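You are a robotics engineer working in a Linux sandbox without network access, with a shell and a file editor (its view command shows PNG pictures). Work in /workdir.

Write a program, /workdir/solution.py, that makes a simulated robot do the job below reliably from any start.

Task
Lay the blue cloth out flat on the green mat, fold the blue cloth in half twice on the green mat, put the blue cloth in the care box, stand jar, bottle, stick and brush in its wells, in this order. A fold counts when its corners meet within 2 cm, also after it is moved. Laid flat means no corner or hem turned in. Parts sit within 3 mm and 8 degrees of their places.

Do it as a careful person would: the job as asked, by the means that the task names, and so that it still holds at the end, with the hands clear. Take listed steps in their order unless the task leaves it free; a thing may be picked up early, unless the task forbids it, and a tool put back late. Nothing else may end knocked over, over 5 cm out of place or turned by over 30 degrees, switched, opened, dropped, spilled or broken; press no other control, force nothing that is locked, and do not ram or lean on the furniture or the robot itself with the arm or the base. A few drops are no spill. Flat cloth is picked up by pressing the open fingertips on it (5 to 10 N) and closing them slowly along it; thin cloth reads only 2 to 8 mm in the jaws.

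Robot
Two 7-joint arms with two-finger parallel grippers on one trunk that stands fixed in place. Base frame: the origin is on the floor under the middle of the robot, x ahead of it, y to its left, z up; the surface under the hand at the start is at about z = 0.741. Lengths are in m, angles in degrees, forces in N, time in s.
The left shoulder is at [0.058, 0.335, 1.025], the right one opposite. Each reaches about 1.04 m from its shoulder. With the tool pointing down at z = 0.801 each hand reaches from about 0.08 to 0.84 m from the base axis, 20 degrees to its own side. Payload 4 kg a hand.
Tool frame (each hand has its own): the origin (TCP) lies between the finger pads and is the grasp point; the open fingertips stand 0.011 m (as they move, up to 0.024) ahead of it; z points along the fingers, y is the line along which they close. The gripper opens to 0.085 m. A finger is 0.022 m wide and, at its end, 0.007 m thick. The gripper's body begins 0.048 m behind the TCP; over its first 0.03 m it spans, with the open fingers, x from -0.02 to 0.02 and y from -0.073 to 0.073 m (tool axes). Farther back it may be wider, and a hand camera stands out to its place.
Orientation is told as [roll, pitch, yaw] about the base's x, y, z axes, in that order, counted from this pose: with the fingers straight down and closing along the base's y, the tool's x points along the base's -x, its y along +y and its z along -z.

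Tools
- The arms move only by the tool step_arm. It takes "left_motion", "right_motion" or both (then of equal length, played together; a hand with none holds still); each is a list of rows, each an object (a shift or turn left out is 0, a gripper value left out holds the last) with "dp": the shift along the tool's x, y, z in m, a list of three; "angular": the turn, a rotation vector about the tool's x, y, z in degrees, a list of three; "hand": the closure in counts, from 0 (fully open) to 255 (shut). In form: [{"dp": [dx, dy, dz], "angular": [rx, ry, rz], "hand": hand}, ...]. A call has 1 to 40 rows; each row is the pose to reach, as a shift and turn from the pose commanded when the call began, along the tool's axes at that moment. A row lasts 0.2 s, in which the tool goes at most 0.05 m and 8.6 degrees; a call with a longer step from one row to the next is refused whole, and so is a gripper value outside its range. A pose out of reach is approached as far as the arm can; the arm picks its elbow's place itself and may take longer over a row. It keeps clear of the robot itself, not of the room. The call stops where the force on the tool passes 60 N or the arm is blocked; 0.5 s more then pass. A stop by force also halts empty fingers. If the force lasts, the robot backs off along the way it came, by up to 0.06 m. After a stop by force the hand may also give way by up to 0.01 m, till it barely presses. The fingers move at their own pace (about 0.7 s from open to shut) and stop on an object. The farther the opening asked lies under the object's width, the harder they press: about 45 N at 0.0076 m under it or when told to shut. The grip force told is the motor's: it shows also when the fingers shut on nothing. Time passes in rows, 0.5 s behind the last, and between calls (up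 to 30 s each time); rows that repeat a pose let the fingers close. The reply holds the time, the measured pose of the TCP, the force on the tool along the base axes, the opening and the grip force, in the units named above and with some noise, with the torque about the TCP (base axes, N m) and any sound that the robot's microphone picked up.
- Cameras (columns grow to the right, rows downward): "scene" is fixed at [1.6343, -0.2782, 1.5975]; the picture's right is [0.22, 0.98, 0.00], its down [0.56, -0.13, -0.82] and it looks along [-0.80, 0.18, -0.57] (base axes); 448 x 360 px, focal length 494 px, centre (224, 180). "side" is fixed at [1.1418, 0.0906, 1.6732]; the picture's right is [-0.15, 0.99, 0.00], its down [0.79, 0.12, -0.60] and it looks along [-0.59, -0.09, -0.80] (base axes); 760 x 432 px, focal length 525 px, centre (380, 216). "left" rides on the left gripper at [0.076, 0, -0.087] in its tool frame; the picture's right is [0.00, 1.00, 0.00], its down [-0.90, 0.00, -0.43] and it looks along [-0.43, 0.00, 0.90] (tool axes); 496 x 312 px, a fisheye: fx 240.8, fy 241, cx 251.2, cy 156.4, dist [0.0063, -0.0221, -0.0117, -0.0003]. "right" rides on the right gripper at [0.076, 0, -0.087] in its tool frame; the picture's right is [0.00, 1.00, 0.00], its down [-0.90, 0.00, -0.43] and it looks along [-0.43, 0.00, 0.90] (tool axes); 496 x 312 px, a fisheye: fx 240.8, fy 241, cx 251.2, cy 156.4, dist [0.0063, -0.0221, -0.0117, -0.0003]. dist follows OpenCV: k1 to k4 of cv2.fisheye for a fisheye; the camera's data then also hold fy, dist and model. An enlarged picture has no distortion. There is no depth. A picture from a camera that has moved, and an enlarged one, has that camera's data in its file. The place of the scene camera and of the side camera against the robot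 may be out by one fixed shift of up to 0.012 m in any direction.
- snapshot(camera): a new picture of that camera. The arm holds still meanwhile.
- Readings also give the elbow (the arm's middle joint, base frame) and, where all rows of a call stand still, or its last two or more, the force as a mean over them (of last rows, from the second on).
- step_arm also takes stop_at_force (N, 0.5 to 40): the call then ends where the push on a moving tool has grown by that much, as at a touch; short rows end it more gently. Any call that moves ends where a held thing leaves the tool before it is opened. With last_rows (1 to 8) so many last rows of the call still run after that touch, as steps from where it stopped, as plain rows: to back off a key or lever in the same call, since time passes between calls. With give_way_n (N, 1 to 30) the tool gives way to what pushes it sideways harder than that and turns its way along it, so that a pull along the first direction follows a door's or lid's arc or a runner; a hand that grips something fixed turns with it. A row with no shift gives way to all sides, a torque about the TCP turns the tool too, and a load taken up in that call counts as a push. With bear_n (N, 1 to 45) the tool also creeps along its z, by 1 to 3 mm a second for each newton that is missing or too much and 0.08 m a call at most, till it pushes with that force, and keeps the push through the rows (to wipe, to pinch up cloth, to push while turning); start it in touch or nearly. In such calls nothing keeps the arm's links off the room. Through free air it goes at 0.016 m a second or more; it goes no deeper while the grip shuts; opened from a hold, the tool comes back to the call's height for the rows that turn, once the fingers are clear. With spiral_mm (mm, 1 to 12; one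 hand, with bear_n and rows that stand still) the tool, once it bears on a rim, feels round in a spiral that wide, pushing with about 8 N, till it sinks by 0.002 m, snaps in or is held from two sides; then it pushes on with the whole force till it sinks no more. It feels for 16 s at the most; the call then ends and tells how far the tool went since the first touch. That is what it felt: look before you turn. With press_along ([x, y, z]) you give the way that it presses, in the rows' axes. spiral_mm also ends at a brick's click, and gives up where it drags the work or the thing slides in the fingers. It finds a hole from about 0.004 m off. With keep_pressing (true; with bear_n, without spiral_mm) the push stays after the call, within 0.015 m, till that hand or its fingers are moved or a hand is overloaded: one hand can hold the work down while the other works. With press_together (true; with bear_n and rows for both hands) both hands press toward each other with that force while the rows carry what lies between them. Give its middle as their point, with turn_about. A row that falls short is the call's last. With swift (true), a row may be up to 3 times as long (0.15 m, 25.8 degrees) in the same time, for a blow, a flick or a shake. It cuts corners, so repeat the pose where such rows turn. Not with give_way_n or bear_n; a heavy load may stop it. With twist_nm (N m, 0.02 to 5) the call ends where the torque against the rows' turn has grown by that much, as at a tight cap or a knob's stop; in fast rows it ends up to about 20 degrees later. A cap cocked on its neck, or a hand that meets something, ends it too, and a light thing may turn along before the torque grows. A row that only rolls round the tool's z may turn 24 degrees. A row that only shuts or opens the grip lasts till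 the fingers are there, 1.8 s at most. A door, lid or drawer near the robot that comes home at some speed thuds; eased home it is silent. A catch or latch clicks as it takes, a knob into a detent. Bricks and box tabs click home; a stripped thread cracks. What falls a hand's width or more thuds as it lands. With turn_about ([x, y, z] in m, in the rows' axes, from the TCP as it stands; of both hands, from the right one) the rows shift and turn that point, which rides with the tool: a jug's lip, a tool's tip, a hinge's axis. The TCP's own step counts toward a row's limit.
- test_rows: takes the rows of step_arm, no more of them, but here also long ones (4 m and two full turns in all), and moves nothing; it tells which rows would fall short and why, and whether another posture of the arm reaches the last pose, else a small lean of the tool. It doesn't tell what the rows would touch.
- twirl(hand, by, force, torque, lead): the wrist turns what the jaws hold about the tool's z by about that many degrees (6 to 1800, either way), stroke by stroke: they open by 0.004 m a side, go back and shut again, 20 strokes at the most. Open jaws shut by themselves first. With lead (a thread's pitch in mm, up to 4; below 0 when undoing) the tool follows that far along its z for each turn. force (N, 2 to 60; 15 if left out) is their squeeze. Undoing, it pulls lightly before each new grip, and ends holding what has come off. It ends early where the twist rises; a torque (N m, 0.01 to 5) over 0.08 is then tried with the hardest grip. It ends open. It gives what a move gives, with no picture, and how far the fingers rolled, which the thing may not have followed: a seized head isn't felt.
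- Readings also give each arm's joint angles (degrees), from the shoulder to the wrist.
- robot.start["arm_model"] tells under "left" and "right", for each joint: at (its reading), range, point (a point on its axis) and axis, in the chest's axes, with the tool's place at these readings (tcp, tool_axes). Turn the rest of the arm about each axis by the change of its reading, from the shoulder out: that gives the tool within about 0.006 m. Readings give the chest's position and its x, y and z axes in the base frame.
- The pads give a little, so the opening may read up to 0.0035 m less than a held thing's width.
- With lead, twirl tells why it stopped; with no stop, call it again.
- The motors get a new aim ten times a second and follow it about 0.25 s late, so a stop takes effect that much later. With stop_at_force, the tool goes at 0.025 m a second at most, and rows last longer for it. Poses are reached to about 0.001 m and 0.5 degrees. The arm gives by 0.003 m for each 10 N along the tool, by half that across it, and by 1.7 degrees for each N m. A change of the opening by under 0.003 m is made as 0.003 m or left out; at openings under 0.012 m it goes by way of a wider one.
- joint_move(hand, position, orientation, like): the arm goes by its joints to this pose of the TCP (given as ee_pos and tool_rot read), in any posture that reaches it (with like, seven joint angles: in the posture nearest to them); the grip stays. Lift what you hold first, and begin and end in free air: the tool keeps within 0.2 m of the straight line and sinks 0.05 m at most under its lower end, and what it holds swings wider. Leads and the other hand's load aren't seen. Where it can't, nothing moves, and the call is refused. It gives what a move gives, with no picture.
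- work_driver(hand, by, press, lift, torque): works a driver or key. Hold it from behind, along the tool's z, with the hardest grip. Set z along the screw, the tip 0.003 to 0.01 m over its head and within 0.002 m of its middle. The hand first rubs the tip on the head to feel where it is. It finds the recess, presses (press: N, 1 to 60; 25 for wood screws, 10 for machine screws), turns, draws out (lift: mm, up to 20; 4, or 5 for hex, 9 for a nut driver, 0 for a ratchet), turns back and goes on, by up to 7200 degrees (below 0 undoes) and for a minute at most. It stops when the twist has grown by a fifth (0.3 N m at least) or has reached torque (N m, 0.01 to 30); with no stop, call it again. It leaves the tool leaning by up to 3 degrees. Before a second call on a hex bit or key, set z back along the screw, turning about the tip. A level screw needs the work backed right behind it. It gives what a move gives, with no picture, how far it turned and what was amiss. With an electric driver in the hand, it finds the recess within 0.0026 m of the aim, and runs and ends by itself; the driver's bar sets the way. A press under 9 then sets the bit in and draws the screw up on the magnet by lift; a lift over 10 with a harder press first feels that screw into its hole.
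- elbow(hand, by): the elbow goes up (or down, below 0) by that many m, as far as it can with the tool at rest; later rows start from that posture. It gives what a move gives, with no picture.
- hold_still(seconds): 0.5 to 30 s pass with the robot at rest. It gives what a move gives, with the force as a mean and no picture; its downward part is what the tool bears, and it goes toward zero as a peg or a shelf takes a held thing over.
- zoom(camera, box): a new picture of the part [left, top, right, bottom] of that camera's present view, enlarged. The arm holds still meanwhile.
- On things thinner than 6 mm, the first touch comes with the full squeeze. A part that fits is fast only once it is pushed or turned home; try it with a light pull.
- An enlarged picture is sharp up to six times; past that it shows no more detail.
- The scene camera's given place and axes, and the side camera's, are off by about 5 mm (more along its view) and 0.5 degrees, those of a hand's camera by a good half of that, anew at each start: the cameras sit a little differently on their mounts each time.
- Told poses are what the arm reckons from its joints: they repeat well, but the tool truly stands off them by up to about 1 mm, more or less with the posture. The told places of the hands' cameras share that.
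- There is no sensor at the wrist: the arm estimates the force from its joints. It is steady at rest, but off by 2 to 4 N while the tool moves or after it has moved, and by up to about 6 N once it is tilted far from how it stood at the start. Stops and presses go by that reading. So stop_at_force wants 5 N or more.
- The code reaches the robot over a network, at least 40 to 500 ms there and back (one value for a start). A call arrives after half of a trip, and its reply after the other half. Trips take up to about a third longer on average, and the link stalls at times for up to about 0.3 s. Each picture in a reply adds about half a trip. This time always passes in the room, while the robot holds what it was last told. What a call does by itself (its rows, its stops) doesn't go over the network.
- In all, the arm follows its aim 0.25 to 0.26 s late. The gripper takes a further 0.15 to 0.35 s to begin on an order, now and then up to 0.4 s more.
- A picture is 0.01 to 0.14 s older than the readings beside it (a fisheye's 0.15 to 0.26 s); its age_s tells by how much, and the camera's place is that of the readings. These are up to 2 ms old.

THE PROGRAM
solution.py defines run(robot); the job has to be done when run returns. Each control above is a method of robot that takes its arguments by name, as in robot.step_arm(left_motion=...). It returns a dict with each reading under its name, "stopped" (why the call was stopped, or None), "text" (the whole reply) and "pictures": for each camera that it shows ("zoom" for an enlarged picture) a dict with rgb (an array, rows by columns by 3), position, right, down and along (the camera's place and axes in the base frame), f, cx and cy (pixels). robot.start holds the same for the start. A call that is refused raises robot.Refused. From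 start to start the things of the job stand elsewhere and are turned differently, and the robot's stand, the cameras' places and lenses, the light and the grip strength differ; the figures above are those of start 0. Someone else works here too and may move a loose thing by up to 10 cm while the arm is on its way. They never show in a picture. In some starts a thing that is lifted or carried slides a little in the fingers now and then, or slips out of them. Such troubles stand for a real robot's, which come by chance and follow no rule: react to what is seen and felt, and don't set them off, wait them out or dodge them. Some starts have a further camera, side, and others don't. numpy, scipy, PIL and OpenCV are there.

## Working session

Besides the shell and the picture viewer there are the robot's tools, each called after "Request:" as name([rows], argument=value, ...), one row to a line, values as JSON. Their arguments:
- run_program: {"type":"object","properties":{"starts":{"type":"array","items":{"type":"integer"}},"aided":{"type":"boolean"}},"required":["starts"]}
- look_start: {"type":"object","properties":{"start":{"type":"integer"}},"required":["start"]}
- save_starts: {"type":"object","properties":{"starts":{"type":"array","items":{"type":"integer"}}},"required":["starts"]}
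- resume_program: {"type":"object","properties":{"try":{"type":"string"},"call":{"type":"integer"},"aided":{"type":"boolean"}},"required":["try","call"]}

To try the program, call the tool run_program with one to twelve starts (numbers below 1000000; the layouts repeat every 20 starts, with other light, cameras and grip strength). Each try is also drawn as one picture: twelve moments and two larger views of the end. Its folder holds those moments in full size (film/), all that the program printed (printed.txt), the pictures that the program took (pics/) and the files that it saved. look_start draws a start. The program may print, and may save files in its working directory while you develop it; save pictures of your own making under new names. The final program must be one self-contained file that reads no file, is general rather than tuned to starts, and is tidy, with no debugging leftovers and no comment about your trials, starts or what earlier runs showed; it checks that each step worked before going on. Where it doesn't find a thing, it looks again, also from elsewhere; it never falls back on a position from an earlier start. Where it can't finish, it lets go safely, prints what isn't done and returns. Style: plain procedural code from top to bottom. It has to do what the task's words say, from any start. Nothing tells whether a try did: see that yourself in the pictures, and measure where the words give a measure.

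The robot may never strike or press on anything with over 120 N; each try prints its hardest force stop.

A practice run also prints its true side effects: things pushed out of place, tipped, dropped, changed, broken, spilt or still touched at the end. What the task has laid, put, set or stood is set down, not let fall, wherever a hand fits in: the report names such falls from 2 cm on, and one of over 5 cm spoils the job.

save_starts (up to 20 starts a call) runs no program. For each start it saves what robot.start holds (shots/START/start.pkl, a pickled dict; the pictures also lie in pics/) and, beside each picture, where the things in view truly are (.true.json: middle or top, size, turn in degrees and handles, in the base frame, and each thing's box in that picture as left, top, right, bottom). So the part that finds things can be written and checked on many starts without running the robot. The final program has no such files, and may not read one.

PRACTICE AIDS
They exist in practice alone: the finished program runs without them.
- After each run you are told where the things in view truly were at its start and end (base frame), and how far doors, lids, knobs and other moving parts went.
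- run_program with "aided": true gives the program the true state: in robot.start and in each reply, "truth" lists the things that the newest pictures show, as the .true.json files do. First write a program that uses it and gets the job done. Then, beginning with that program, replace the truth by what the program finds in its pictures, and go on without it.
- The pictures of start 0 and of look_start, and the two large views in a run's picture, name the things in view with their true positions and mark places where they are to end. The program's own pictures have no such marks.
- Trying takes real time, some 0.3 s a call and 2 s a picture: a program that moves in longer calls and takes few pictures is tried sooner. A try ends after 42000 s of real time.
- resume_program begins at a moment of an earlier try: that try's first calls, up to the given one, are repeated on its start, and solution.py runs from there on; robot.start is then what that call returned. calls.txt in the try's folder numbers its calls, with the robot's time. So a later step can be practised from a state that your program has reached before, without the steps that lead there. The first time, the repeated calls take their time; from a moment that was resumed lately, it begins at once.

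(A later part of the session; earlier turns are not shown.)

```bash
cd /workdir; cat src/a_base.py src/b_survey.py
```

```text
"""Spread a cloth on the mat, fold it twice, put it in the care box and stand four things in the box's wells.

A pose is [x, y, z, heading, lean x, lean y]: the place of the shut fingertips, the direction in which the
hand's camera stands out, and the way the fingers point off the vertical, in degrees.
"""
import cv2
import numpy as np
from scipy import ndimage
from scipy.optimize import least_squares
from scipy.spatial.transform import Rotation

LEFT, RIGHT = 'left', 'right'
HANDS = (LEFT, RIGHT)
SIGN = {LEFT: 1, RIGHT: -1}
DOWN = np.diag([-1.0, 1.0, -1.0])
FULL = 0.085                                # widest opening
TIP = 0.024                                 # shut fingertips ahead of the TCP
WRIST = 0.334                               # wrist behind the fingertips
NEAREST, FARTHEST = 0.31, 0.712             # wrist from the shoulder
CAMERA = np.array([0.076, 0.0, -0.087])     # hand camera in the tool frame
SIGHT = np.array([-0.233, 0.0, 0.972])      # middle of the part of its view that the fingers leave free
BULK = np.array([[0, 0, 0.005, 0.03], [0, 0.04, -0.05, 0.035], [0, -0.04, -0.05, 0.035], [*CAMERA, 0.035],
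                 [0, 0, -0.12, 0.05], [0, 0, -0.2, 0.06], [0, 0, -0.31, 0.09]])     # balls that hold a hand

state = {}


class Trouble(Exception):
    """The job cannot go on."""


# ---------------------------------------------------------------- geometry

def unit(degrees):
    return np.array([np.cos(np.radians(degrees)), np.sin(np.radians(degrees))])


def angle(v):
    return np.degrees(np.arctan2(v[1], v[0]))


def wrap(degrees):
    return (degrees + 180) % 360 - 180


def norm(v):
    return np.linalg.norm(v, axis=-1)


def along(v):
    return v / max(norm(v), 1e-9)


def square_to(v):
    """The vector turned left by a right angle."""
    return np.array([-v[1], v[0]])


def above(xy, height=0.0):
    return np.array([xy[0], xy[1], state['table'] + height])


def shifted(q, *delta):
    return q + np.r_[delta, np.zeros(6 - len(delta))]


def tilt(lean):
    return Rotation.from_rotvec([lean[1], -lean[0], 0], degrees=True).as_matrix()


def frame(q):
    return tilt(q[4:]) @ Rotation.from_euler('z', q[3] + 180, degrees=True).as_matrix() @ DOWN


def backed(q, distance):
    return shifted(q, *(-distance * frame(q)[:, 2]))


def shoulder(hand):
    return state['chest'] + [0.058, 0.335 * SIGN[hand], 0]


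def bearing(hand, p):
    return angle(np.asarray(p)[:2] - shoulder(hand)[:2])


def stretch(hand, q):
    return norm(backed(q, WRIST)[:3] - shoulder(hand))


def make_pose(hand, tip, heading, lean=(0, 0)):
    """The pose, with its heading counted the way the wrist can turn."""
    out = bearing(hand, tip)
    return np.array([*tip, out + wrap(heading - out), *lean], float)


def reaching(hand, tip, heading, lean=(0, 0)):
    """The pose, leaning toward or away from the shoulder as far as the arm's reach asks."""
    q = make_pose(hand, tip, heading, lean)
    out = unit(bearing(hand, tip))
    for _ in range(70):
        if within_reach(hand, q):
            break
        q[4:] += out if stretch(hand, q) >= FARTHEST else -out
    return q


def raised(hand, q, height):
    return np.r_[q[:2], q[2] + height, q[3], reaching(hand, q[:3] + [0, 0, height], q[3], q[4:])[4:]]


def within_reach(hand, q):
    return NEAREST < stretch(hand, q) < FARTHEST


def apart(poses):
    """Whether both hands can be at these poses at once."""
    if any(q is None for q in poses.values()):
        return False
    left, right = (backed(poses[hand], TIP)[:3] + BULK[:, :3] @ frame(poses[hand]).T for hand in HANDS)
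    room = norm(left[:, None] - right) - BULK[:, 3] - BULK[:, 3:]
    return room.min() > 0.02 and abs(wrap(angle(left[0] - right[0]) - 90)) < 108


# ---------------------------------------------------------------- motion

def call(name, **arguments):
    reply = getattr(state['robot'], name)(**arguments)
    if 'left_ee_pos' in reply:
        state['now'] = reply
    return reply


def reading(hand, name):
    return state['now'][f'{hand}_{name}']


def tool(hand):
    axes = Rotation.from_euler('xyz', reading(hand, 'tool_rot'), degrees=True).as_matrix() @ DOWN
    return np.array(reading(hand, 'ee_pos'), float), axes


def pose(hand):
    tcp, axes = tool(hand)
    z = axes[:, 2]
    lean = along(z[:2]) * np.degrees(np.arctan2(norm(z[:2]), -z[2]))
    rough = bearing(hand, tcp) - SIGN[hand] * (8 + reading(hand, 'joint angles')[6])
    heading = rough + wrap(angle(tilt(lean).T @ axes[:, 0]) - rough)
    return np.array([*(tcp + TIP * z), heading, *lean])


def counts(width):
    return int(np.clip(round(255 * (1 - width / FULL)), 0, 255))


def tips_ahead(width):
    """How far the fingertips stand ahead of the TCP at this opening."""
    return np.interp(width, [0, 0.03, 0.05, 0.07, FULL], [TIP, 0.0232, 0.0208, 0.0163, 0.011])


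def step(paths, widths=None, **options):
    """One call of step_arm; paths and widths give each hand's poses and openings row by row."""
    for hand, path in paths.items():
        tcp, axes = tool(hand)
        rows = []
        for i, q in enumerate(path):
            turn = Rotation.from_matrix(axes.T @ frame(q)).as_rotvec(degrees=True)
            rows.append({'dp': (axes.T @ (backed(q, TIP)[:3] - tcp)).tolist(), 'angular': turn.tolist()})
            if widths and hand in widths:
                rows[-1]['hand'] = counts(widths[hand][i])
        options[hand + '_motion'] = rows
    return call('step_arm', **options)


def move(ways, speed=0.22, spin=40, grip=None, settle=0, **options):
    """Take the hands through their lists of poses together; tells whether they got to the end."""
    ways = {hand: np.vstack([pose(hand), *way]) for hand, way in ways.items()}
    legs = [np.diff(way, axis=0) for way in ways.values()]
    times = np.max([np.maximum(norm(leg[:, :3]) / speed, norm(leg[:, 3:]) / spin) for leg in legs], axis=0)
    marks = np.r_[0, np.cumsum(np.maximum(times, 1e-3))]
    count = int(np.ceil(marks[-1] / 0.2)) + 1
    pace = np.ones(count)
    pace[[0, -1]] = 0.5
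    clock = np.r_[np.cumsum(pace) / pace.sum(), np.ones(settle)] * marks[-1]
    paths = {hand: np.array([np.interp(clock, marks, column) for column in way.T]).T for hand, way in ways.items()}
    if speed > 0.22 or spin > 40:
        options['swift'] = True
    done = 0
    while done < len(clock):
        part = {hand: path[done:done + 40] for hand, path in paths.items()}
        reply = step(part, {hand: [width] * 40 for hand, width in (grip or {}).items()}, **options)
        peek(reply)
        if reply['stopped'] and 'left the tool' in reply['stopped']:
            gaps = sum(norm((path - pose(hand)) * [1, 1, 1, 0.004, 0.004, 0.004]) for hand, path in part.items())
            done += int(np.argmin(gaps)) + 1
            done = min(done, len(clock) - 1) if gaps[-1] > 0.004 else done
        elif reply['stopped'] or any('out of reach' in key for key in reply):
            return False
        else:
            done += 40
    return True


def go(hand, *way, grip=None, **options):
    return move({hand: way}, grip=None if grip is None else {hand: grip}, **options)


def swivel(hand):
    """How far the elbow has swung outward from its highest place."""
    line = along(backed(pose(hand), WRIST)[:3] - shoulder(hand))
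    side, elbow = along(np.cross([0, 0, 1], line)), reading(hand, 'elbow') - shoulder(hand)
    return SIGN[hand] * angle([elbow @ np.cross(line, side), elbow @ side])


def raise_elbows(hands):
    """Turning a hand swings its elbow; keep both clear of each other, and the right one of the wall."""
    for hand in 2 * list(hands):
        if not -40 < swivel(hand) < (16 if hand == RIGHT else 40):
            call('elbow', hand=hand, by=0.3)


def travel(goals, grip=None, settle=0, height=0.16):
    """Brisk move through free air, at least so high above the table on the way."""
    if RIGHT in goals and goals[RIGHT][1] < state['mat'][1] - 0.22 and goals[RIGHT][3] > pose(RIGHT)[3] + 35:
        travel({**goals, RIGHT: reaching(RIGHT, above(state['mat'] - 0.12, 0.18), goals[RIGHT][3])}, grip)
    raise_elbows(goals)
    ways = {}
    for hand, goal in goals.items():
        start = pose(hand)
        far = norm(goal[:2] - start[:2]) > 0.03 or abs(goal[3] - start[3]) > 15
        lifts = [max(0, state['table'] + height - q[2]) if far else 0 for q in (start, goal)]
        ways[hand] = [raised(hand, start, lifts[0]), raised(hand, goal, lifts[1]), goal]
    return move(ways, speed=0.33, spin=80, grip=grip, settle=settle)


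def lift(hands, height, speed=0.12, **options):
    return move({hand: [raised(hand, pose(hand), height)] for hand in hands}, speed=speed, **options)


def set_grip(hands, width):
    step({hand: [pose(hand)] for hand in hands}, {hand: [width] for hand in hands})


def rest_pose(hand):
    """Beside the work and above everything on the table."""
    if hand == LEFT:
        return reaching(LEFT, above([0.44, 0.42], 0.3), 0, (10, 0))
    return reaching(RIGHT, above([0.44, state['mat'][1] - 0.38], 0.3), np.clip(pose(RIGHT)[3], -90, 0), (10, 0))


def holding(hand):
    return reading(hand, 'grip_width') > 0.0002


# ---------------------------------------------------------------- cameras

def project(pic, points):
    d = np.asarray(points, float) - pic['position']
    x, y, z = d @ pic['right'], d @ pic['down'], d @ pic['along']
    if pic.get('model') == 'fisheye':
        r = np.hypot(x, y) + 1e-12
        theta = np.arctan2(r, z)
        scale = np.where(theta < 1.2, theta * np.polyval([*pic['dist'][::-1], 1], theta ** 2), 1e3) / r
    else:
        scale = 1 / np.maximum(z, 1e-4)
    return np.stack([pic['cx'] + pic['f'] * x * scale, pic['cy'] + pic.get('fy', pic['f']) * y * scale], -1)


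def colours(pic, points):
    """The colours in which a two-dimensional array of points shows; black outside the picture."""
    uv = project(pic, points).astype(np.float32)
    return cv2.remap(pic['rgb'], uv[..., 0], uv[..., 1], cv2.INTER_LINEAR).astype(np.float32)


def grid(centre, half, pitch):
    """Square array of places round a centre; rows run along x and columns along y."""
    ticks = np.arange(-round(half / pitch), round(half / pitch) + 1) * pitch
    return np.stack(np.meshgrid(centre[0] + ticks, centre[1] + ticks, indexing='ij'), -1)


def plan(pic, places, height=0.0):
    """The picture as it falls on the level plane so high above the table."""
    return colours(pic, np.dstack([places, np.full(places.shape[:2], state['table'] + height)]))


def corrected(pic, error):
    """A hand camera's picture with the error of its mount (shift and turn, in tool axes) taken out."""
    axes = pic['axes']
    turn = Rotation.from_rotvec(axes @ error[3:]).as_matrix()
    return {**pic, 'position': pic['position'] + axes @ error[:3],
            **{name: turn @ pic[name] for name in ('right', 'down', 'along')}}


def without_fingers(pic, tcp, width):
    """The picture with the hand's own fingers blacked out."""
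    rgb, end = pic['rgb'].copy(), tips_ahead(width) + 0.001
    for side in (-1, 1):
        points = [[x * half, side * y, z] for x in (-1, 1) for half, y, z in (
            (0.012, width / 2 - 0.001, end), (0.012, width / 2 + 0.009, end), (0.015, width / 2 + 0.022, end - 0.04),
            (0.02, width / 4, -0.06), (0.02, 0.075, -0.06))]
        corners = project(pic, tcp + points @ pic['axes'].T)
        cv2.fillConvexPoly(rgb, cv2.convexHull(corners.astype(np.int32)), (0, 0, 0))
    return {**pic, 'rgb': rgb}


def hand_picture(hand, pic):
    tcp, axes = tool(hand)
    pic = {**pic, 'axes': axes, 'rgb': (pic['rgb'] * state['balance'][hand]).astype(np.float32)}
    return without_fingers(corrected(pic, state['mount'][hand]), tcp, reading(hand, 'grip_width'))


def snapshot(camera):
    pic = call('snapshot', camera=camera)['pictures'][camera]
    return hand_picture(camera, pic) if camera in HANDS else pic


def close_up(hand, target, radius):
    """Enlarged picture from a hand's camera of the ball round the target."""
    tcp, axes = tool(hand)
    lens = {**state['lens'][hand], 'position': tcp + axes @ CAMERA, 'right': axes @ [0, 1, 0],
            'down': axes @ [-0.902, 0, -0.431], 'along': axes @ [-0.431, 0, 0.902]}
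    rows, columns = lens['rgb'].shape[:2]
    half = min(lens['f'] * np.arctan(radius / norm(target - lens['position'])), rows / 2)
    u, v = np.clip(project(lens, target), half, [columns - half, rows - half])
    box = [int(u - half), int(v - half), int(u + half), int(v + half)]
    return hand_picture(hand, call('zoom', camera=hand, box=box)['pictures']['zoom'])


def look_pose(hand, target, distance, heading=None, slant=(0, 0)):
    """Pose from which the hand's camera looks down on the target, at no more slant than asked or needed."""
    out = bearing(hand, target)
    heading = out if heading is None else heading
    q = make_pose(hand, target, heading, 13.5 * unit(heading) + slant)
    for _ in range(50):
        q[:3] = target - frame(q) @ (CAMERA + SIGHT * distance - [0, 0, TIP])
        if within_reach(hand, q):
            break
        q[4:] += unit(out) if stretch(hand, q) >= FARTHEST else -unit(out)
    return q


def green(rgb):
    r, g, b = np.moveaxis(rgb + 1, -1, 0)
    return (g > 1.15 * r) & (g > 1.06 * b) & (g > 25)


def blue(rgb):
    r, g, b = np.moveaxis(cv2.GaussianBlur(rgb, (0, 0), 0.8) + 1, -1, 0)
    return (b > 1.25 * r) & (b > 1.03 * g) & (b > 45)


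def largest(mask):
    labels, count = ndimage.label(ndimage.binary_opening(mask, iterations=2))
    if count == 0:
        return labels > 0
    return ndimage.binary_fill_holes(labels == 1 + np.argmax(np.bincount(labels.ravel())[1:]))


# ---------------------------------------------------------------- the mat and the cameras' mounts

MAT_GREEN = np.array([86, 124, 99])         # the hand cameras' colours are scaled to show the mat so


def begin(robot):
    state.update(robot=robot, now=robot.start, table=0.741, chest=np.array(robot.start['chest position']),
                 lens={hand: robot.start['pictures'][hand] for hand in HANDS},
                 mount={hand: np.zeros(6) for hand in HANDS}, balance={hand: 1 for hand in HANDS},
                 mat=np.zeros(2), things={}, done=[])


def find_mat(pics):
    """Middle, turn and half side of the mat, from whatever the pictures show of it."""
    places = grid([0.6, 0], 0.7, 0.004)
    mask = largest(np.any([green(plan(pic, places)) for pic in pics], axis=0))
    if mask.sum() * 0.004 ** 2 < 0.08:
        return None
    middle, sides, turn = cv2.minAreaRect(places[mask].astype(np.float32))
    return np.array([*middle, (turn + 45) % 90 - 45, np.mean(sides) / 2])


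def mat_edges(pic, mat, margin):
    """Rays to the points where the picture shows the mat's green next to bare wood, and the side of each."""
    rays, sides = [], []
    offsets = np.linspace(-margin, margin, 49)
    for side in (-1, 0, 1):
        out = unit(mat[2] + 90 * side)
        line = mat[:2] + out * mat[3] + np.outer(np.linspace(-0.93, 0.93, 60) * mat[3], square_to(out))
        strips = plan(pic, line[:, None] + offsets[:, None] * out)
        inner, outer = strips[:, :8].mean(1), strips[:, -8:].mean(1)
        step_colour = inner - outer
        share = np.einsum('ijk,ik->ij', strips - outer[:, None], step_colour) / (norm(step_colour) ** 2 + 1)[:, None]
        good = green(inner) & (outer[:, 0] > 1.1 * outer[:, 1]) & (outer[:, 1] > outer[:, 2]) & (outer[:, 0] > 50)
        good &= np.abs(np.diff(ndimage.uniform_filter1d(share, 5, axis=1), axis=1)).sum(1) < 1.6
        edge = line + np.outer((np.clip(share, 0, 1).mean(1) * 2 - 1) * margin, out)
        rays += [above(p) - pic['position'] for p in edge[good]]
        sides += [side] * int(good.sum())
    return np.reshape(rays, (-1, 3)), np.array(sides, int)


def fit_mounts(views, mat):
    """Find the mat and the errors of the hand cameras' mounts that make all views of its edges agree."""
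    spread = np.r_[[0.003] * 3, [0.006] * 3]
    x = np.r_[mat, state['table'], np.zeros(12)]
    for margin in (0.02, 0.01):
        seen = []
        for hand, pic in views:
            error = x[5:11] if hand == LEFT else x[11:]
            rays, sides = mat_edges(corrected(pic, error), x[:4], margin)
            seen.append((hand, pic, Rotation.from_rotvec(-pic['axes'] @ error[3:]).apply(rays), sides))

        def misfit(x):
            parts = [(x[5:] / np.tile(spread, 2)), [(x[4] - state['table']) / 0.002]]
            for hand, pic, rays, sides in seen:
                error = x[5:11] if hand == LEFT else x[11:]
                eye = pic['position'] + pic['axes'] @ error[:3]
                rays = Rotation.from_rotvec(pic['axes'] @ error[3:]).apply(rays)
                points = eye[:2] + rays[:, :2] * ((x[4] - eye[2]) / rays[:, 2:])
                off = np.sum((points - x[:2]) * unit(x[2] + 90 * sides).T, 1) - x[3]
                parts.append(0.6 * np.arcsinh(off / (0.0004 + 0.002 * norm(rays))))
            return np.concatenate(parts)

        if sum(len(sides) for *_, sides in seen) < 150:
            return None
        x = least_squares(misfit, x, x_scale=np.r_[0.003, 0.003, 0.3, 0.003, 0.003, spread, spread]).x
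    return x


def survey_mat():
    """Find the mat, then look at it from three sides with each hand to learn how their cameras sit."""
    pics = list(state['now']['pictures'].values())
    mat = find_mat([state['now']['pictures']['scene']])
    if mat is None:
        travel({hand: rest_pose(hand) for hand in HANDS}, settle=1)
        mat = find_mat(pics + [snapshot(camera) for camera in ('scene', *HANDS)])
    if mat is None:
        raise Trouble('the mat was not found')
    state['mat'], views = mat[:2], []
    for heading, ahead, aside, height in ((-90, -0.06, 0.17, 0.28), (0, -0.17, 0.2, 0.13), (90, -0.04, 0.17, 0.3)):
        travel({hand: reaching(hand, above(mat[:2] + [ahead, aside * SIGN[hand]], height), heading * SIGN[hand])
                for hand in HANDS}, settle=2, height=0.13)
        views += [(hand, snapshot(hand)) for hand in HANDS]
    mat = find_mat([pic for _, pic in views])
    fit = None if mat is None else fit_mounts(views, mat)
    if fit is None:
        raise Trouble("the mat's edges were not seen")
    state.update({'mat': fit[:2], 'mat size': fit[3], 'table': fit[4], 'mount': {LEFT: fit[5:11], RIGHT: fit[11:]}})

    for hand in HANDS:
        seen = np.vstack([pic['rgb'][green(pic['rgb'])] for camera, pic in views if camera == hand])
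        state['balance'][hand] = MAT_GREEN / np.median(seen, axis=0)
```

```bash
cd /workdir; cat src/c_outline.py src/d_handle.py src/e_spread.py
```

```text
# ---------------------------------------------------------------- seeing the cloth

PITCH = 0.0015          # of the cloth's plan views
SPACING = 0.004         # of the points on its outline
HEM = 0.31              # rough length of a hem


def cloth_in(pic, centre, half=0.36):
    """The cloth's middle, area and outline (counterclockwise) in a picture, and whether all of it shows."""
    places = grid(centre, half, PITCH)
    view = plan(pic, places)
    mask = largest(blue(view))
    if mask.sum() * PITCH ** 2 < 0.004:
        return None
    border = max(cv2.findContours(mask.astype(np.uint8), cv2.RETR_EXTERNAL, cv2.CHAIN_APPROX_NONE)[0], key=len)[:, 0]
    line = ndimage.gaussian_filter1d(places[border[:, 1], border[:, 0]], 1.2, axis=0, mode='wrap')
    if np.sum(line[:, 0] * np.roll(line[:, 1], -1) - line[:, 1] * np.roll(line[:, 0], -1)) < 0:
        line = line[::-1]
    line = np.vstack([line, line[:1]])
    run = np.r_[0, np.cumsum(norm(np.diff(line, axis=0)))]
    marks = np.linspace(0, run[-1], int(run[-1] / SPACING), endpoint=False)
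    seen = ndimage.binary_erosion(view.sum(-1) > 0, iterations=4)
    return {'middle': places[mask].mean(0), 'area': mask.sum() * PITCH ** 2, 'whole': not (mask & ~seen).any(),
            'outline': np.stack([np.interp(marks, run, line[:, k]) for k in (0, 1)], 1), 'pic': pic,
            'depth': ndimage.distance_transform_edt(mask) * PITCH, 'origin': places[0, 0]}


def inside(cloth, points):
    """How far these points lie inside the cloth's outline."""
    cells = (np.asarray(points) - cloth['origin']) / PITCH
    return ndimage.map_coordinates(cloth['depth'], np.moveaxis(cells, -1, 0), order=1)


def turning(outline, reach):
    """The angle by which the outline turns left at each point, judged from so many points on either side."""
    return wrap(angle((np.roll(outline, -reach, 0) - outline).T) - angle((outline - np.roll(outline, reach, 0)).T))


def hems(cloth):
    """Stretches of the outline that may be a hem between two corners, the likeliest first."""
    outline = cloth['outline']
    count = len(outline)
    turn = turning(outline, 5)
    inward = unit(angle((np.roll(outline, -5, 0) - np.roll(outline, 5, 0)).T) + 90).T
    thin = inside(cloth, outline + 0.05 * inward) < 0.03
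    peaks = np.nonzero((turn > 35) & (turn == ndimage.maximum_filter1d(turn, 11, mode='wrap')))[0]
    notches = np.nonzero((turn < -15) & (turn == ndimage.minimum_filter1d(turn, 11, mode='wrap')))[0]
    corners = {i: min(turn[i], 85, 190 - turn[i]) / 85 for i in peaks}
    starts = {**{(i + 4) % count: 0.4 for i in notches}, **corners}
    ends = {**{(i - 4) % count: 0.4 for i in notches}, **corners}
    found = []
    for i, first in starts.items():
        for j, last in ends.items():
            between = np.arange(i, i + (j - i) % count + 1) % count
            length = len(between) * SPACING
            if 0.12 < length < 0.46 and norm(outline[i] - outline[j]) > 0.1:
                bends = turn[between[7:-7]]
                flaws = max(bends.max() - 30, 0) / 130 + max(-bends.min() - 12, 0) / 45 + 2 * thin[between[7:-7]].mean()
                misfit = max((HEM - 0.02 - length) / 0.12, (length - HEM - 0.02) / 0.05, 0)
                found.append((first + last - flaws - misfit + 3 * min(length - HEM, 0), outline[between]))
    return sorted(found, key=lambda hem: -hem[0])


def quadrangle(cloth):
    """Corners (counterclockwise) of the four straight lines that fit the outline, and how far it strays from each."""
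    outline = cloth['outline']
    middle, sides, turn = cv2.minAreaRect(outline.astype(np.float32))
    lines, strays = [], []
    for k in range(4):
        out = unit(turn + 90 * k)
        u, v = (outline - middle) @ square_to(out), (outline - middle) @ out
        part = np.abs(u) / sides[1 - k % 2] < 0.87 * v / sides[k % 2]
        weights = np.ones(part.sum())
        for _ in range(6):
            fit = np.polyfit(u[part], v[part], 1, w=weights)
            off = v[part] - np.polyval(fit, u[part])
            weights = 1 / np.hypot(off, 0.002)
        normal = out - fit[0] * square_to(out)
        lines.append([*normal, fit[1] + normal @ middle])
        strays.append(np.abs(off).max())
    lines = np.array(lines)
    corners = np.array([np.linalg.solve(lines[[k - 1, k], :2], lines[[k - 1, k], 2]) for k in range(4)])
    return corners, np.array(strays)


def flaws(cloth):
    """The quadrangle's corners and sides, and the worst gap between the cloth and each corner and each side."""
    corners, strays = quadrangle(cloth)
    gaps = np.array([norm(cloth['outline'] - corner).min() for corner in corners])
    return corners, norm(np.roll(corners, -1, 0) - corners), gaps, strays


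def damage(cloth, hem):
    """How far the corners at this hem's ends are out of true, once the cloth lies nearly open."""
    if cloth['area'] < 0.8 * HEM ** 2:
        return 0
    corners, sides, gaps, _ = flaws(cloth)
    short, skew = np.maximum(HEM - sides, 0), np.abs(turning(corners, 1) - 90)
    return sum((gaps + short + np.roll(short, 1) + 0.003 * skew)[np.argmin(norm(corners - end))] for end in hem[[0, -1]])


def look_at_cloth(hand=None, radius=0.25):
    """Look down on the cloth, from wherever it takes to see all of it. With a hand given, the other stays put."""
    best = None
    for attempt in range(4):
        centre = state['cloth']
        eye = hand or (LEFT if centre[1] > 0.08 else RIGHT)
        view = look_pose(eye, above(centre), min(radius * 1.9 + 0.03 * attempt, 0.52))
        goals = {eye: view} if hand else {**{other: rest_pose(other) for other in HANDS}, eye: view}
        travel(goals, grip={other: FULL for other in goals}, settle=1)
        cloth = cloth_in(close_up(eye, above(centre), radius * (1 + 0.15 * attempt)), centre)
        if cloth and cloth['whole'] and norm(cloth['outline'] - centre).max() < 1.25 * radius * (1 + 0.15 * attempt):
            state['cloth'] = cloth['middle']
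            return cloth
        best = cloth or best
        cloth = cloth_in(snapshot(eye), centre, 0.6) or cloth_in(snapshot('scene'), state['mat'], 0.6)
        if cloth:
            state['cloth'] = cloth['middle']
    if best is None:
        raise Trouble('the cloth was not found')
    return best

# ---------------------------------------------------------------- handling the cloth

PAD = 0.011             # half the width of a finger
PINCH = 0.04            # opening from which flat cloth is gathered


def touch_pose(hand, place, heading, width=PINCH, lean=0):
    """Pose with both open fingertips on the table round the place; None where no lean along the heading reaches it.

    A lean that is asked for points the fingers away from the shoulder.
    """
    outward = 1 if abs(wrap(heading - bearing(hand, place))) < 90 else -1
    for extra in sorted(range(-25, 46), key=abs):
        slope = outward * (lean + extra)
        q = make_pose(hand, above(place, PAD * abs(np.sin(np.radians(slope)))), heading, slope * unit(heading))
        q = backed(q, tips_ahead(width) - TIP)
        if within_reach(hand, q):
            return q
    return None


def corner_pose(hand, cloth, corner, heading=None, lean=0, tail=0.0):
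    """Pose nearest to a corner in which both fingertips come down on the cloth."""
    heading = bearing(hand, corner) if heading is None else heading
    rough = touch_pose(hand, corner, heading, lean=lean)
    heel = 0 if rough is None else np.clip(rough[4:] @ unit(heading) / 8, -1, 1) * 0.004
    pads = [(s * 0.007 - heel) * unit(heading) + t * (PINCH / 2 + 0.007 + tail) * unit(heading + 90)
            for s in (-1, 1) for t in (-1, 1)]
    places = grid(corner, 0.09, 0.002).reshape(-1, 2)
    shortfall = np.maximum(0.006 - inside(cloth, places[:, None] + pads).min(1), 0)
    return touch_pose(hand, places[np.argmin(norm(places - corner) + 30 * shortfall)], heading, lean=lean)


def bear(paths, widths, force):
    """Follow the paths while pressing on the table."""
    options = {'press_along': (-tool(next(iter(paths)))[1][2]).tolist()} if len(paths) == 1 else {}
    reply = step(paths, widths, bear_n=force, **options)
    peek(reply)


def press(hands, force=8):
    bear({hand: [pose(hand)] * 3 for hand in hands}, None, force)


def land(poses, width):
    """Bring the open fingertips down and press them on the cloth; tells whether they got there."""
    if any(q is None for q in poses.values()):
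        return False
    grip, hovers = {hand: width for hand in poses}, {hand: raised(hand, q, 0.045) for hand, q in poses.items()}
    nearer = min(poses, key=lambda hand: poses[hand][0])
    if np.ptp([q[0] for q in poses.values()]) > 0.1:
        other = LEFT if nearer == RIGHT else RIGHT
        aside = reaching(other, above(poses[other][:2] + [0, 0.25 * SIGN[other]], 0.2), poses[other][3])
        travel({nearer: hovers[nearer], other: aside}, grip=grip)
    if not travel(hovers, grip=grip):
        return False
    raise_elbows(poses)
    if not move({hand: [shifted(q, 0, 0, 0.006)] for hand, q in poses.items()}, speed=0.1, grip=grip):
        return False
    press(poses)
    return True


def knead(widths, shifts, force=8):
    """Work the pressing fingers through these openings while each hand slides through its list of shifts."""
    jog = 0.0008 * (np.arange(len(widths)) % 2)         # rows that only work the grip would be slow
    paths = {hand: [shifted(shifted(pose(hand), *shift), tiny) for shift, tiny in zip(way, jog)]
             for hand, way in shifts.items()}
    bear(paths, {hand: widths for hand in shifts}, force)


def gather(hands, width=PINCH, sweep=(0, 0)):
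    """Close the pressing fingers slowly, so that the cloth rises between them."""
    widths = np.r_[np.linspace(width, 0.013, int(width / 0.0075))[1:], 0, 0, 0, 0, 0]
    way = np.outer(1 - np.r_[width, widths[:-1]] / width, sweep)
    knead(widths, {hand: way for hand in hands})


def held(hands):
    return all(holding(hand) for hand in hands)


def pinch(poses):
    """Pinch up the uppermost layer at these poses; tells whether every hand has it."""
    if not land(poses, PINCH):
        return False
    gather(poses)
    lift(poses, 0.02)
    peek('say', 'pinch', *[(hand[0], reading(hand, 'grip_width'), reading(hand, 'grip_force')) for hand in poses])
    return held(poses)


def nip(hand, edge, inward, depth, heading):
    """Pin the cloth so far inside its edge with one finger and sweep all layers up against it with the other."""
    width = depth + 0.01
    if not land({hand: touch_pose(hand, edge + (depth - width / 2) * inward, heading, width)}, width):
        return False
    gather([hand], width, (width / 2 - 0.003) * inward)
    return True


def let_go():
    """Set down whatever a hand holds of the cloth, and lift both hands clear."""
    full = [hand for hand in HANDS if 0.0002 < reading(hand, 'grip_width') < 0.015]
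    low = [hand for hand in HANDS if hand in full or pose(hand)[2] < state['table'] + 0.06]
    if len(full) == 1 and pose(full[0])[2] > state['table'] + 0.1:
        hand, other = full[0], LEFT if full[0] == RIGHT else RIGHT
        travel({other: rest_pose(other)})
        go(hand, *[reaching(hand, above(state['mat'] + [0, SIGN[hand] * aside], height), pose(hand)[3])
                   for aside, height in ((-0.1, 0.3), (0.12, 0.05))], speed=0.15)
        low = full
    if full:
        move({hand: [reaching(hand, above(pose(hand), 0.012), pose(hand)[3], pose(hand)[4:])] for hand in full},
             speed=0.12)
        set_grip(full, 0.03)
    if low:
        lift(low, 0.07)


def grasp(hands=HANDS, line=None):
    """How the hands stand on the line from the right to the left one: middle, direction and each hand's seat."""
    tips = np.array([pose(hand)[:2] for hand in hands])
    line = 90 + wrap(angle(tips[0] - tips[1]) - 90) if line is None else line
    seats = {hand: [(tip - tips.mean(0)) @ unit(line), pose(hand)[3] - line, 0] for hand, tip in zip(hands, tips)}
    return {'middle': tips.mean(0), 'line': line, 'seats': seats}


def carry(hold, *stations, speed=0.13, settle=0):
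    """Move the holding hands as one through stations of middle, height and lean; tells whether they still hold."""
    ways = {hand: [reaching(hand, above(middle + offset * unit(hold['line']), height), hold['line'] + heading,
                            own * unit(hold['line']) + lean) for middle, height, lean in stations]
            for hand, (offset, heading, own) in hold['seats'].items()}
    hold['middle'] = stations[-1][0]
    move(ways, speed=speed, spin=30, settle=settle)
    return held(ways)


def swing(hold, middle, height, line):
    """Carry the hanging cloth to a place, turning it on the way; tells whether the hands still hold."""
    count = int(abs(line - hold['line']) / 12) + 1
    rise = pose(next(iter(hold['seats'])))[2] - state['table']
    course = np.linspace([*hold['middle'], rise, hold['line']], [*middle, height, line], count + 1)[1:]
    ways = {hand: [reaching(hand, above(at[:2] + offset * unit(at[3]), at[2]), at[3] + heading, own * unit(at[3]))
                   for at in course] for hand, (offset, heading, own) in hold['seats'].items()}
    hold.update(middle=np.array(middle), line=line)
    move(ways, speed=0.14, spin=30, settle=2)
    return held(ways)


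def tauten(hold, span):
    """Draw the hands apart till the cloth between them is just taut, to this span at the most."""
    line = unit(hold['line'])
    slack = span - (pose(LEFT) - pose(RIGHT))[:2] @ line
    if slack > 0.003:
        taut = not go(LEFT, shifted(pose(LEFT), *(slack * line)), speed=0.05, stop_at_force=5)
        half = (pose(LEFT) - pose(RIGHT))[:2] @ line / 2 - 0.004 * taut
        hold['middle'] = (pose(LEFT) + pose(RIGHT))[:2] / 2
        for hand in HANDS:
            hold['seats'][hand][0] = SIGN[hand] * half
    peek('say', 'taut', slack, 2 * hold['seats'][LEFT][0], reading(LEFT, 'contact_force'), reading(LEFT, 'grip_width'), reading(RIGHT, 'grip_width'))
    return held(HANDS)


def lay(hold, foot, way, length, end, lean=0, drag=0.008):
    """Let the hanging cloth's lower edge touch at the foot, lay the rest down along the way and drag it on a little."""
    profile = [(0.1 * length + 0.6 * drag, length - 0.018, 0), (0.6 * length + 0.7 * drag, 0.55 * length, 0.5),
               (length + 0.7 * drag - 0.025, max(end, 0.035), 1), (length + drag, end, 1)]
    return carry(hold, *[(foot + way * s, z, -way * lean * share) for s, z, share in profile], speed=0.11)

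# ---------------------------------------------------------------- laying the cloth flat

def on_mat(wish, slack):
    """The place nearest to the wished one that lies within so much of the mat's middle."""
    return np.clip(wish, state['mat'] - slack, state['mat'] + slack)


def hem_poses(cloth, hem):
    """Poses that pinch both ends of a hem into a ridge along it, the left hand at its start; None if out of reach."""
    line = 90 + wrap(angle(hem[0] - hem[-1]) - 90)
    poses = {}
    for hand, end in zip(HANDS, hem[[0, -1]]):
        heading = line - 90 + 90 * SIGN[hand]
        if abs(heading - bearing(hand, end)) > 150:
            heading -= 180 * SIGN[hand]
        nearer = end[0] < hem[[0, -1], 0].mean() - 0.08
        poses[hand] = corner_pose(hand, cloth, end, heading, 20 * nearer, 0.005)
    return poses if apart(poses) and norm(hem[0] - hem[-1]) > HEM - 0.06 else None


def other_end(cloth, tip, side):
    """The corner at the end of the hem that trails from the holding hand on that side of the cloth."""
    outline, turn = cloth['outline'], turning(cloth['outline'], 5)
    length = norm(outline - tip)
    misfit = np.maximum((HEM - 0.06 - length) / 0.12, (length - HEM - 0.01) / 0.04).clip(0)
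    aside = side * wrap(angle((outline - tip).T) - angle(cloth['middle'] - tip))
    return outline[np.argmax(np.minimum(turn, 90 + turn / 10) / 85 - misfit + np.minimum(aside, 40) / 50)]


def haul(cloth, hem):
    """Drag the cloth toward the middle of the mat by the nearer end of a hem."""
    corner = min(hem[[0, -1]], key=lambda end: norm(end - state['mat']))
    hand, other = HANDS if cloth['middle'][1] > 0 else HANDS[::-1]
    travel({other: rest_pose(other)})
    if not pinch({hand: corner_pose(hand, cloth, corner)}):
        return False
    goal = on_mat(corner + state['mat'] - cloth['middle'], 0.1)
    go(hand, reaching(hand, above(goal, 0.025), pose(hand)[3]), speed=0.12)
    state['cloth'] = cloth['middle'] + (goal - corner) / 2
    return True


def draw_out(cloth, first, second):
    """Draw one end of a hem across the mat with the right hand, then take its other end with the left one."""
    travel({LEFT: rest_pose(LEFT)})
    if not pinch({RIGHT: corner_pose(RIGHT, cloth, first)}):
        return False
    target = state['mat'] + [0.03, -0.15]
    goal = second + along(target - second) * min(norm(target - second), HEM + 0.12)
    turn = np.clip(wrap(angle(second - goal) - angle(second - first)), -45, 45)
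    go(RIGHT, reaching(RIGHT, above(goal, 0.025), bearing(RIGHT, goal) + turn), speed=0.12)
    side = np.sign(wrap(angle(second - first) - angle(cloth['middle'] - first)))
    state['cloth'] = goal + 0.19 * along(second - goal)
    cloth = look_at_cloth(LEFT)
    q = corner_pose(LEFT, cloth, other_end(cloth, goal, side))
    return holding(RIGHT) and apart({LEFT: q, RIGHT: pose(RIGHT)}) and pinch({LEFT: q})


def shake_out(cloth, hem):
    """Hang the cloth from both ends of a hem and lay it down away from the robot."""
    ends = min((hem[[0, -1]], hem[[-1, 0]]), key=lambda pair: sum(
        norm(end - shoulder(hand)[:2]) ** 4 for hand, end in zip(HANDS, pair)))
    poses = {hand: corner_pose(hand, cloth, end) for hand, end in zip(HANDS, ends)}
    together = apart(poses) and norm(cloth['middle'] - state['mat']) < 0.17
    if not (pinch(poses) if together else draw_out(cloth, ends[1], ends[0])):
        return False
    hold, spot = grasp(), on_mat([0.58, 0], 0.025)
    length, foot = HEM - 0.035, spot - [HEM / 2, 0]
    state['cloth'] = spot
    return (swing(hold, [np.clip(hold['middle'][0], spot[0] - 0.05, spot[0] + 0.1), spot[1]], 0.22, 90)
            and tauten(hold, HEM - 0.04)
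            and carry(hold, (hold['middle'], length + 0.06, 0), (foot - [0.07, 0], length + 0.03, 0), settle=3)
            and lay(hold, foot, unit(0), length, 0.015))


def stroke_out(hold):
    """Free the held hem: tip the hands so that only their near fingers bear on it, open them and draw it out."""
    middle, tip, inward = hold['middle'] + [0.028, 0], 14, 0.008
    for hand in HANDS:
        hold['seats'][hand][0] -= SIGN[hand] * inward
    carry(hold, (middle, 0.005, (-12, 0)), (middle, 0.004, (tip, 0)), speed=0.05)
    press(HANDS, 5)
    widths = np.r_[np.linspace(0.013, 0.05, 6), [0.05] * 9]
    rise = np.r_[0, widths[:-1]] / 2 * np.sin(np.radians(tip))
    drawn = np.interp(range(len(widths)), [5, 13], [0, 1])
    knead(widths, {hand: np.c_[-0.07 * drawn, (inward + 0.003) * SIGN[hand] * drawn, rise] for hand in HANDS}, 5)


def lay_flat(poses):
    """Hang the cloth from a hem, lay it down toward the robot and stroke that hem out."""
    if not pinch(poses):
        return False
    hold, spot = grasp(), on_mat([0.58, 0], 0.025)
    length, foot = HEM - 0.05, spot + [HEM / 2 + 0.015, 0]
    state['cloth'] = spot
    if not (swing(hold, spot, 0.22, 90) and tauten(hold, HEM - 0.028)
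            and carry(hold, (spot + [0.1, 0], length + 0.045, 0), (foot + [0.06, 0], length + 0.025, 0), settle=3)
            and lay(hold, foot, unit(180), length, 0.045, lean=-12, drag=0)):
        return False
    peek('laid', above(hold['middle']), 0.2, 'side')
    stroke_out(hold)
    return True


def roughness(cloth):
    """How far the cloth is from lying as a flat square; up to 1 it does."""
    _, sides, gaps, strays = flaws(cloth)
    return max(gaps.max() / 0.0115, strays.max() / 0.0075, (1 - sides.min() / sides.max()) / 0.052)


def spread_cloth():
    """Hang the cloth from its best hem and lay it down, again and again till it lies flat on the mat."""
    misses, stale, best = 0, 0, 0
    for attempt in range(DEV['passes']):
        cloth = look_at_cloth()
        peek('cloth', cloth)
        if roughness(cloth) <= 1 + 0.04 * attempt and np.abs(cloth['outline'] - state['mat']).max() < state['mat size']:
            return cloth
        near = norm(cloth['middle'] - state['mat']) < 0.17
        stale, best = (0, cloth['area']) if cloth['area'] > 1.02 * best else (stale + 1, best)
        choices = [(score - 6 * damage(cloth, hem), hem, hem_poses(cloth, hem) if near else None)
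                   for score, hem in hems(cloth)[:5]]
        choices.sort(key=lambda choice: -choice[0] - 0.2 * bool(choice[2]))
        score, hem, poses = choices[(misses // 2 + (stale % 3 == 2) * (stale // 3)) % len(choices)]
        peek('say', 'hem', score, bool(poses), angle(hem[0] - hem[-1]), misses)
        if misses % 2 and not near:
            worked = haul(cloth, hem)
        elif poses and not misses % 2:
            worked = lay_flat(poses)
        else:
            worked = shake_out(cloth, hem)
        let_go()
        misses = 0 if worked else misses + 1
    raise Trouble('the cloth could not be laid flat')
```

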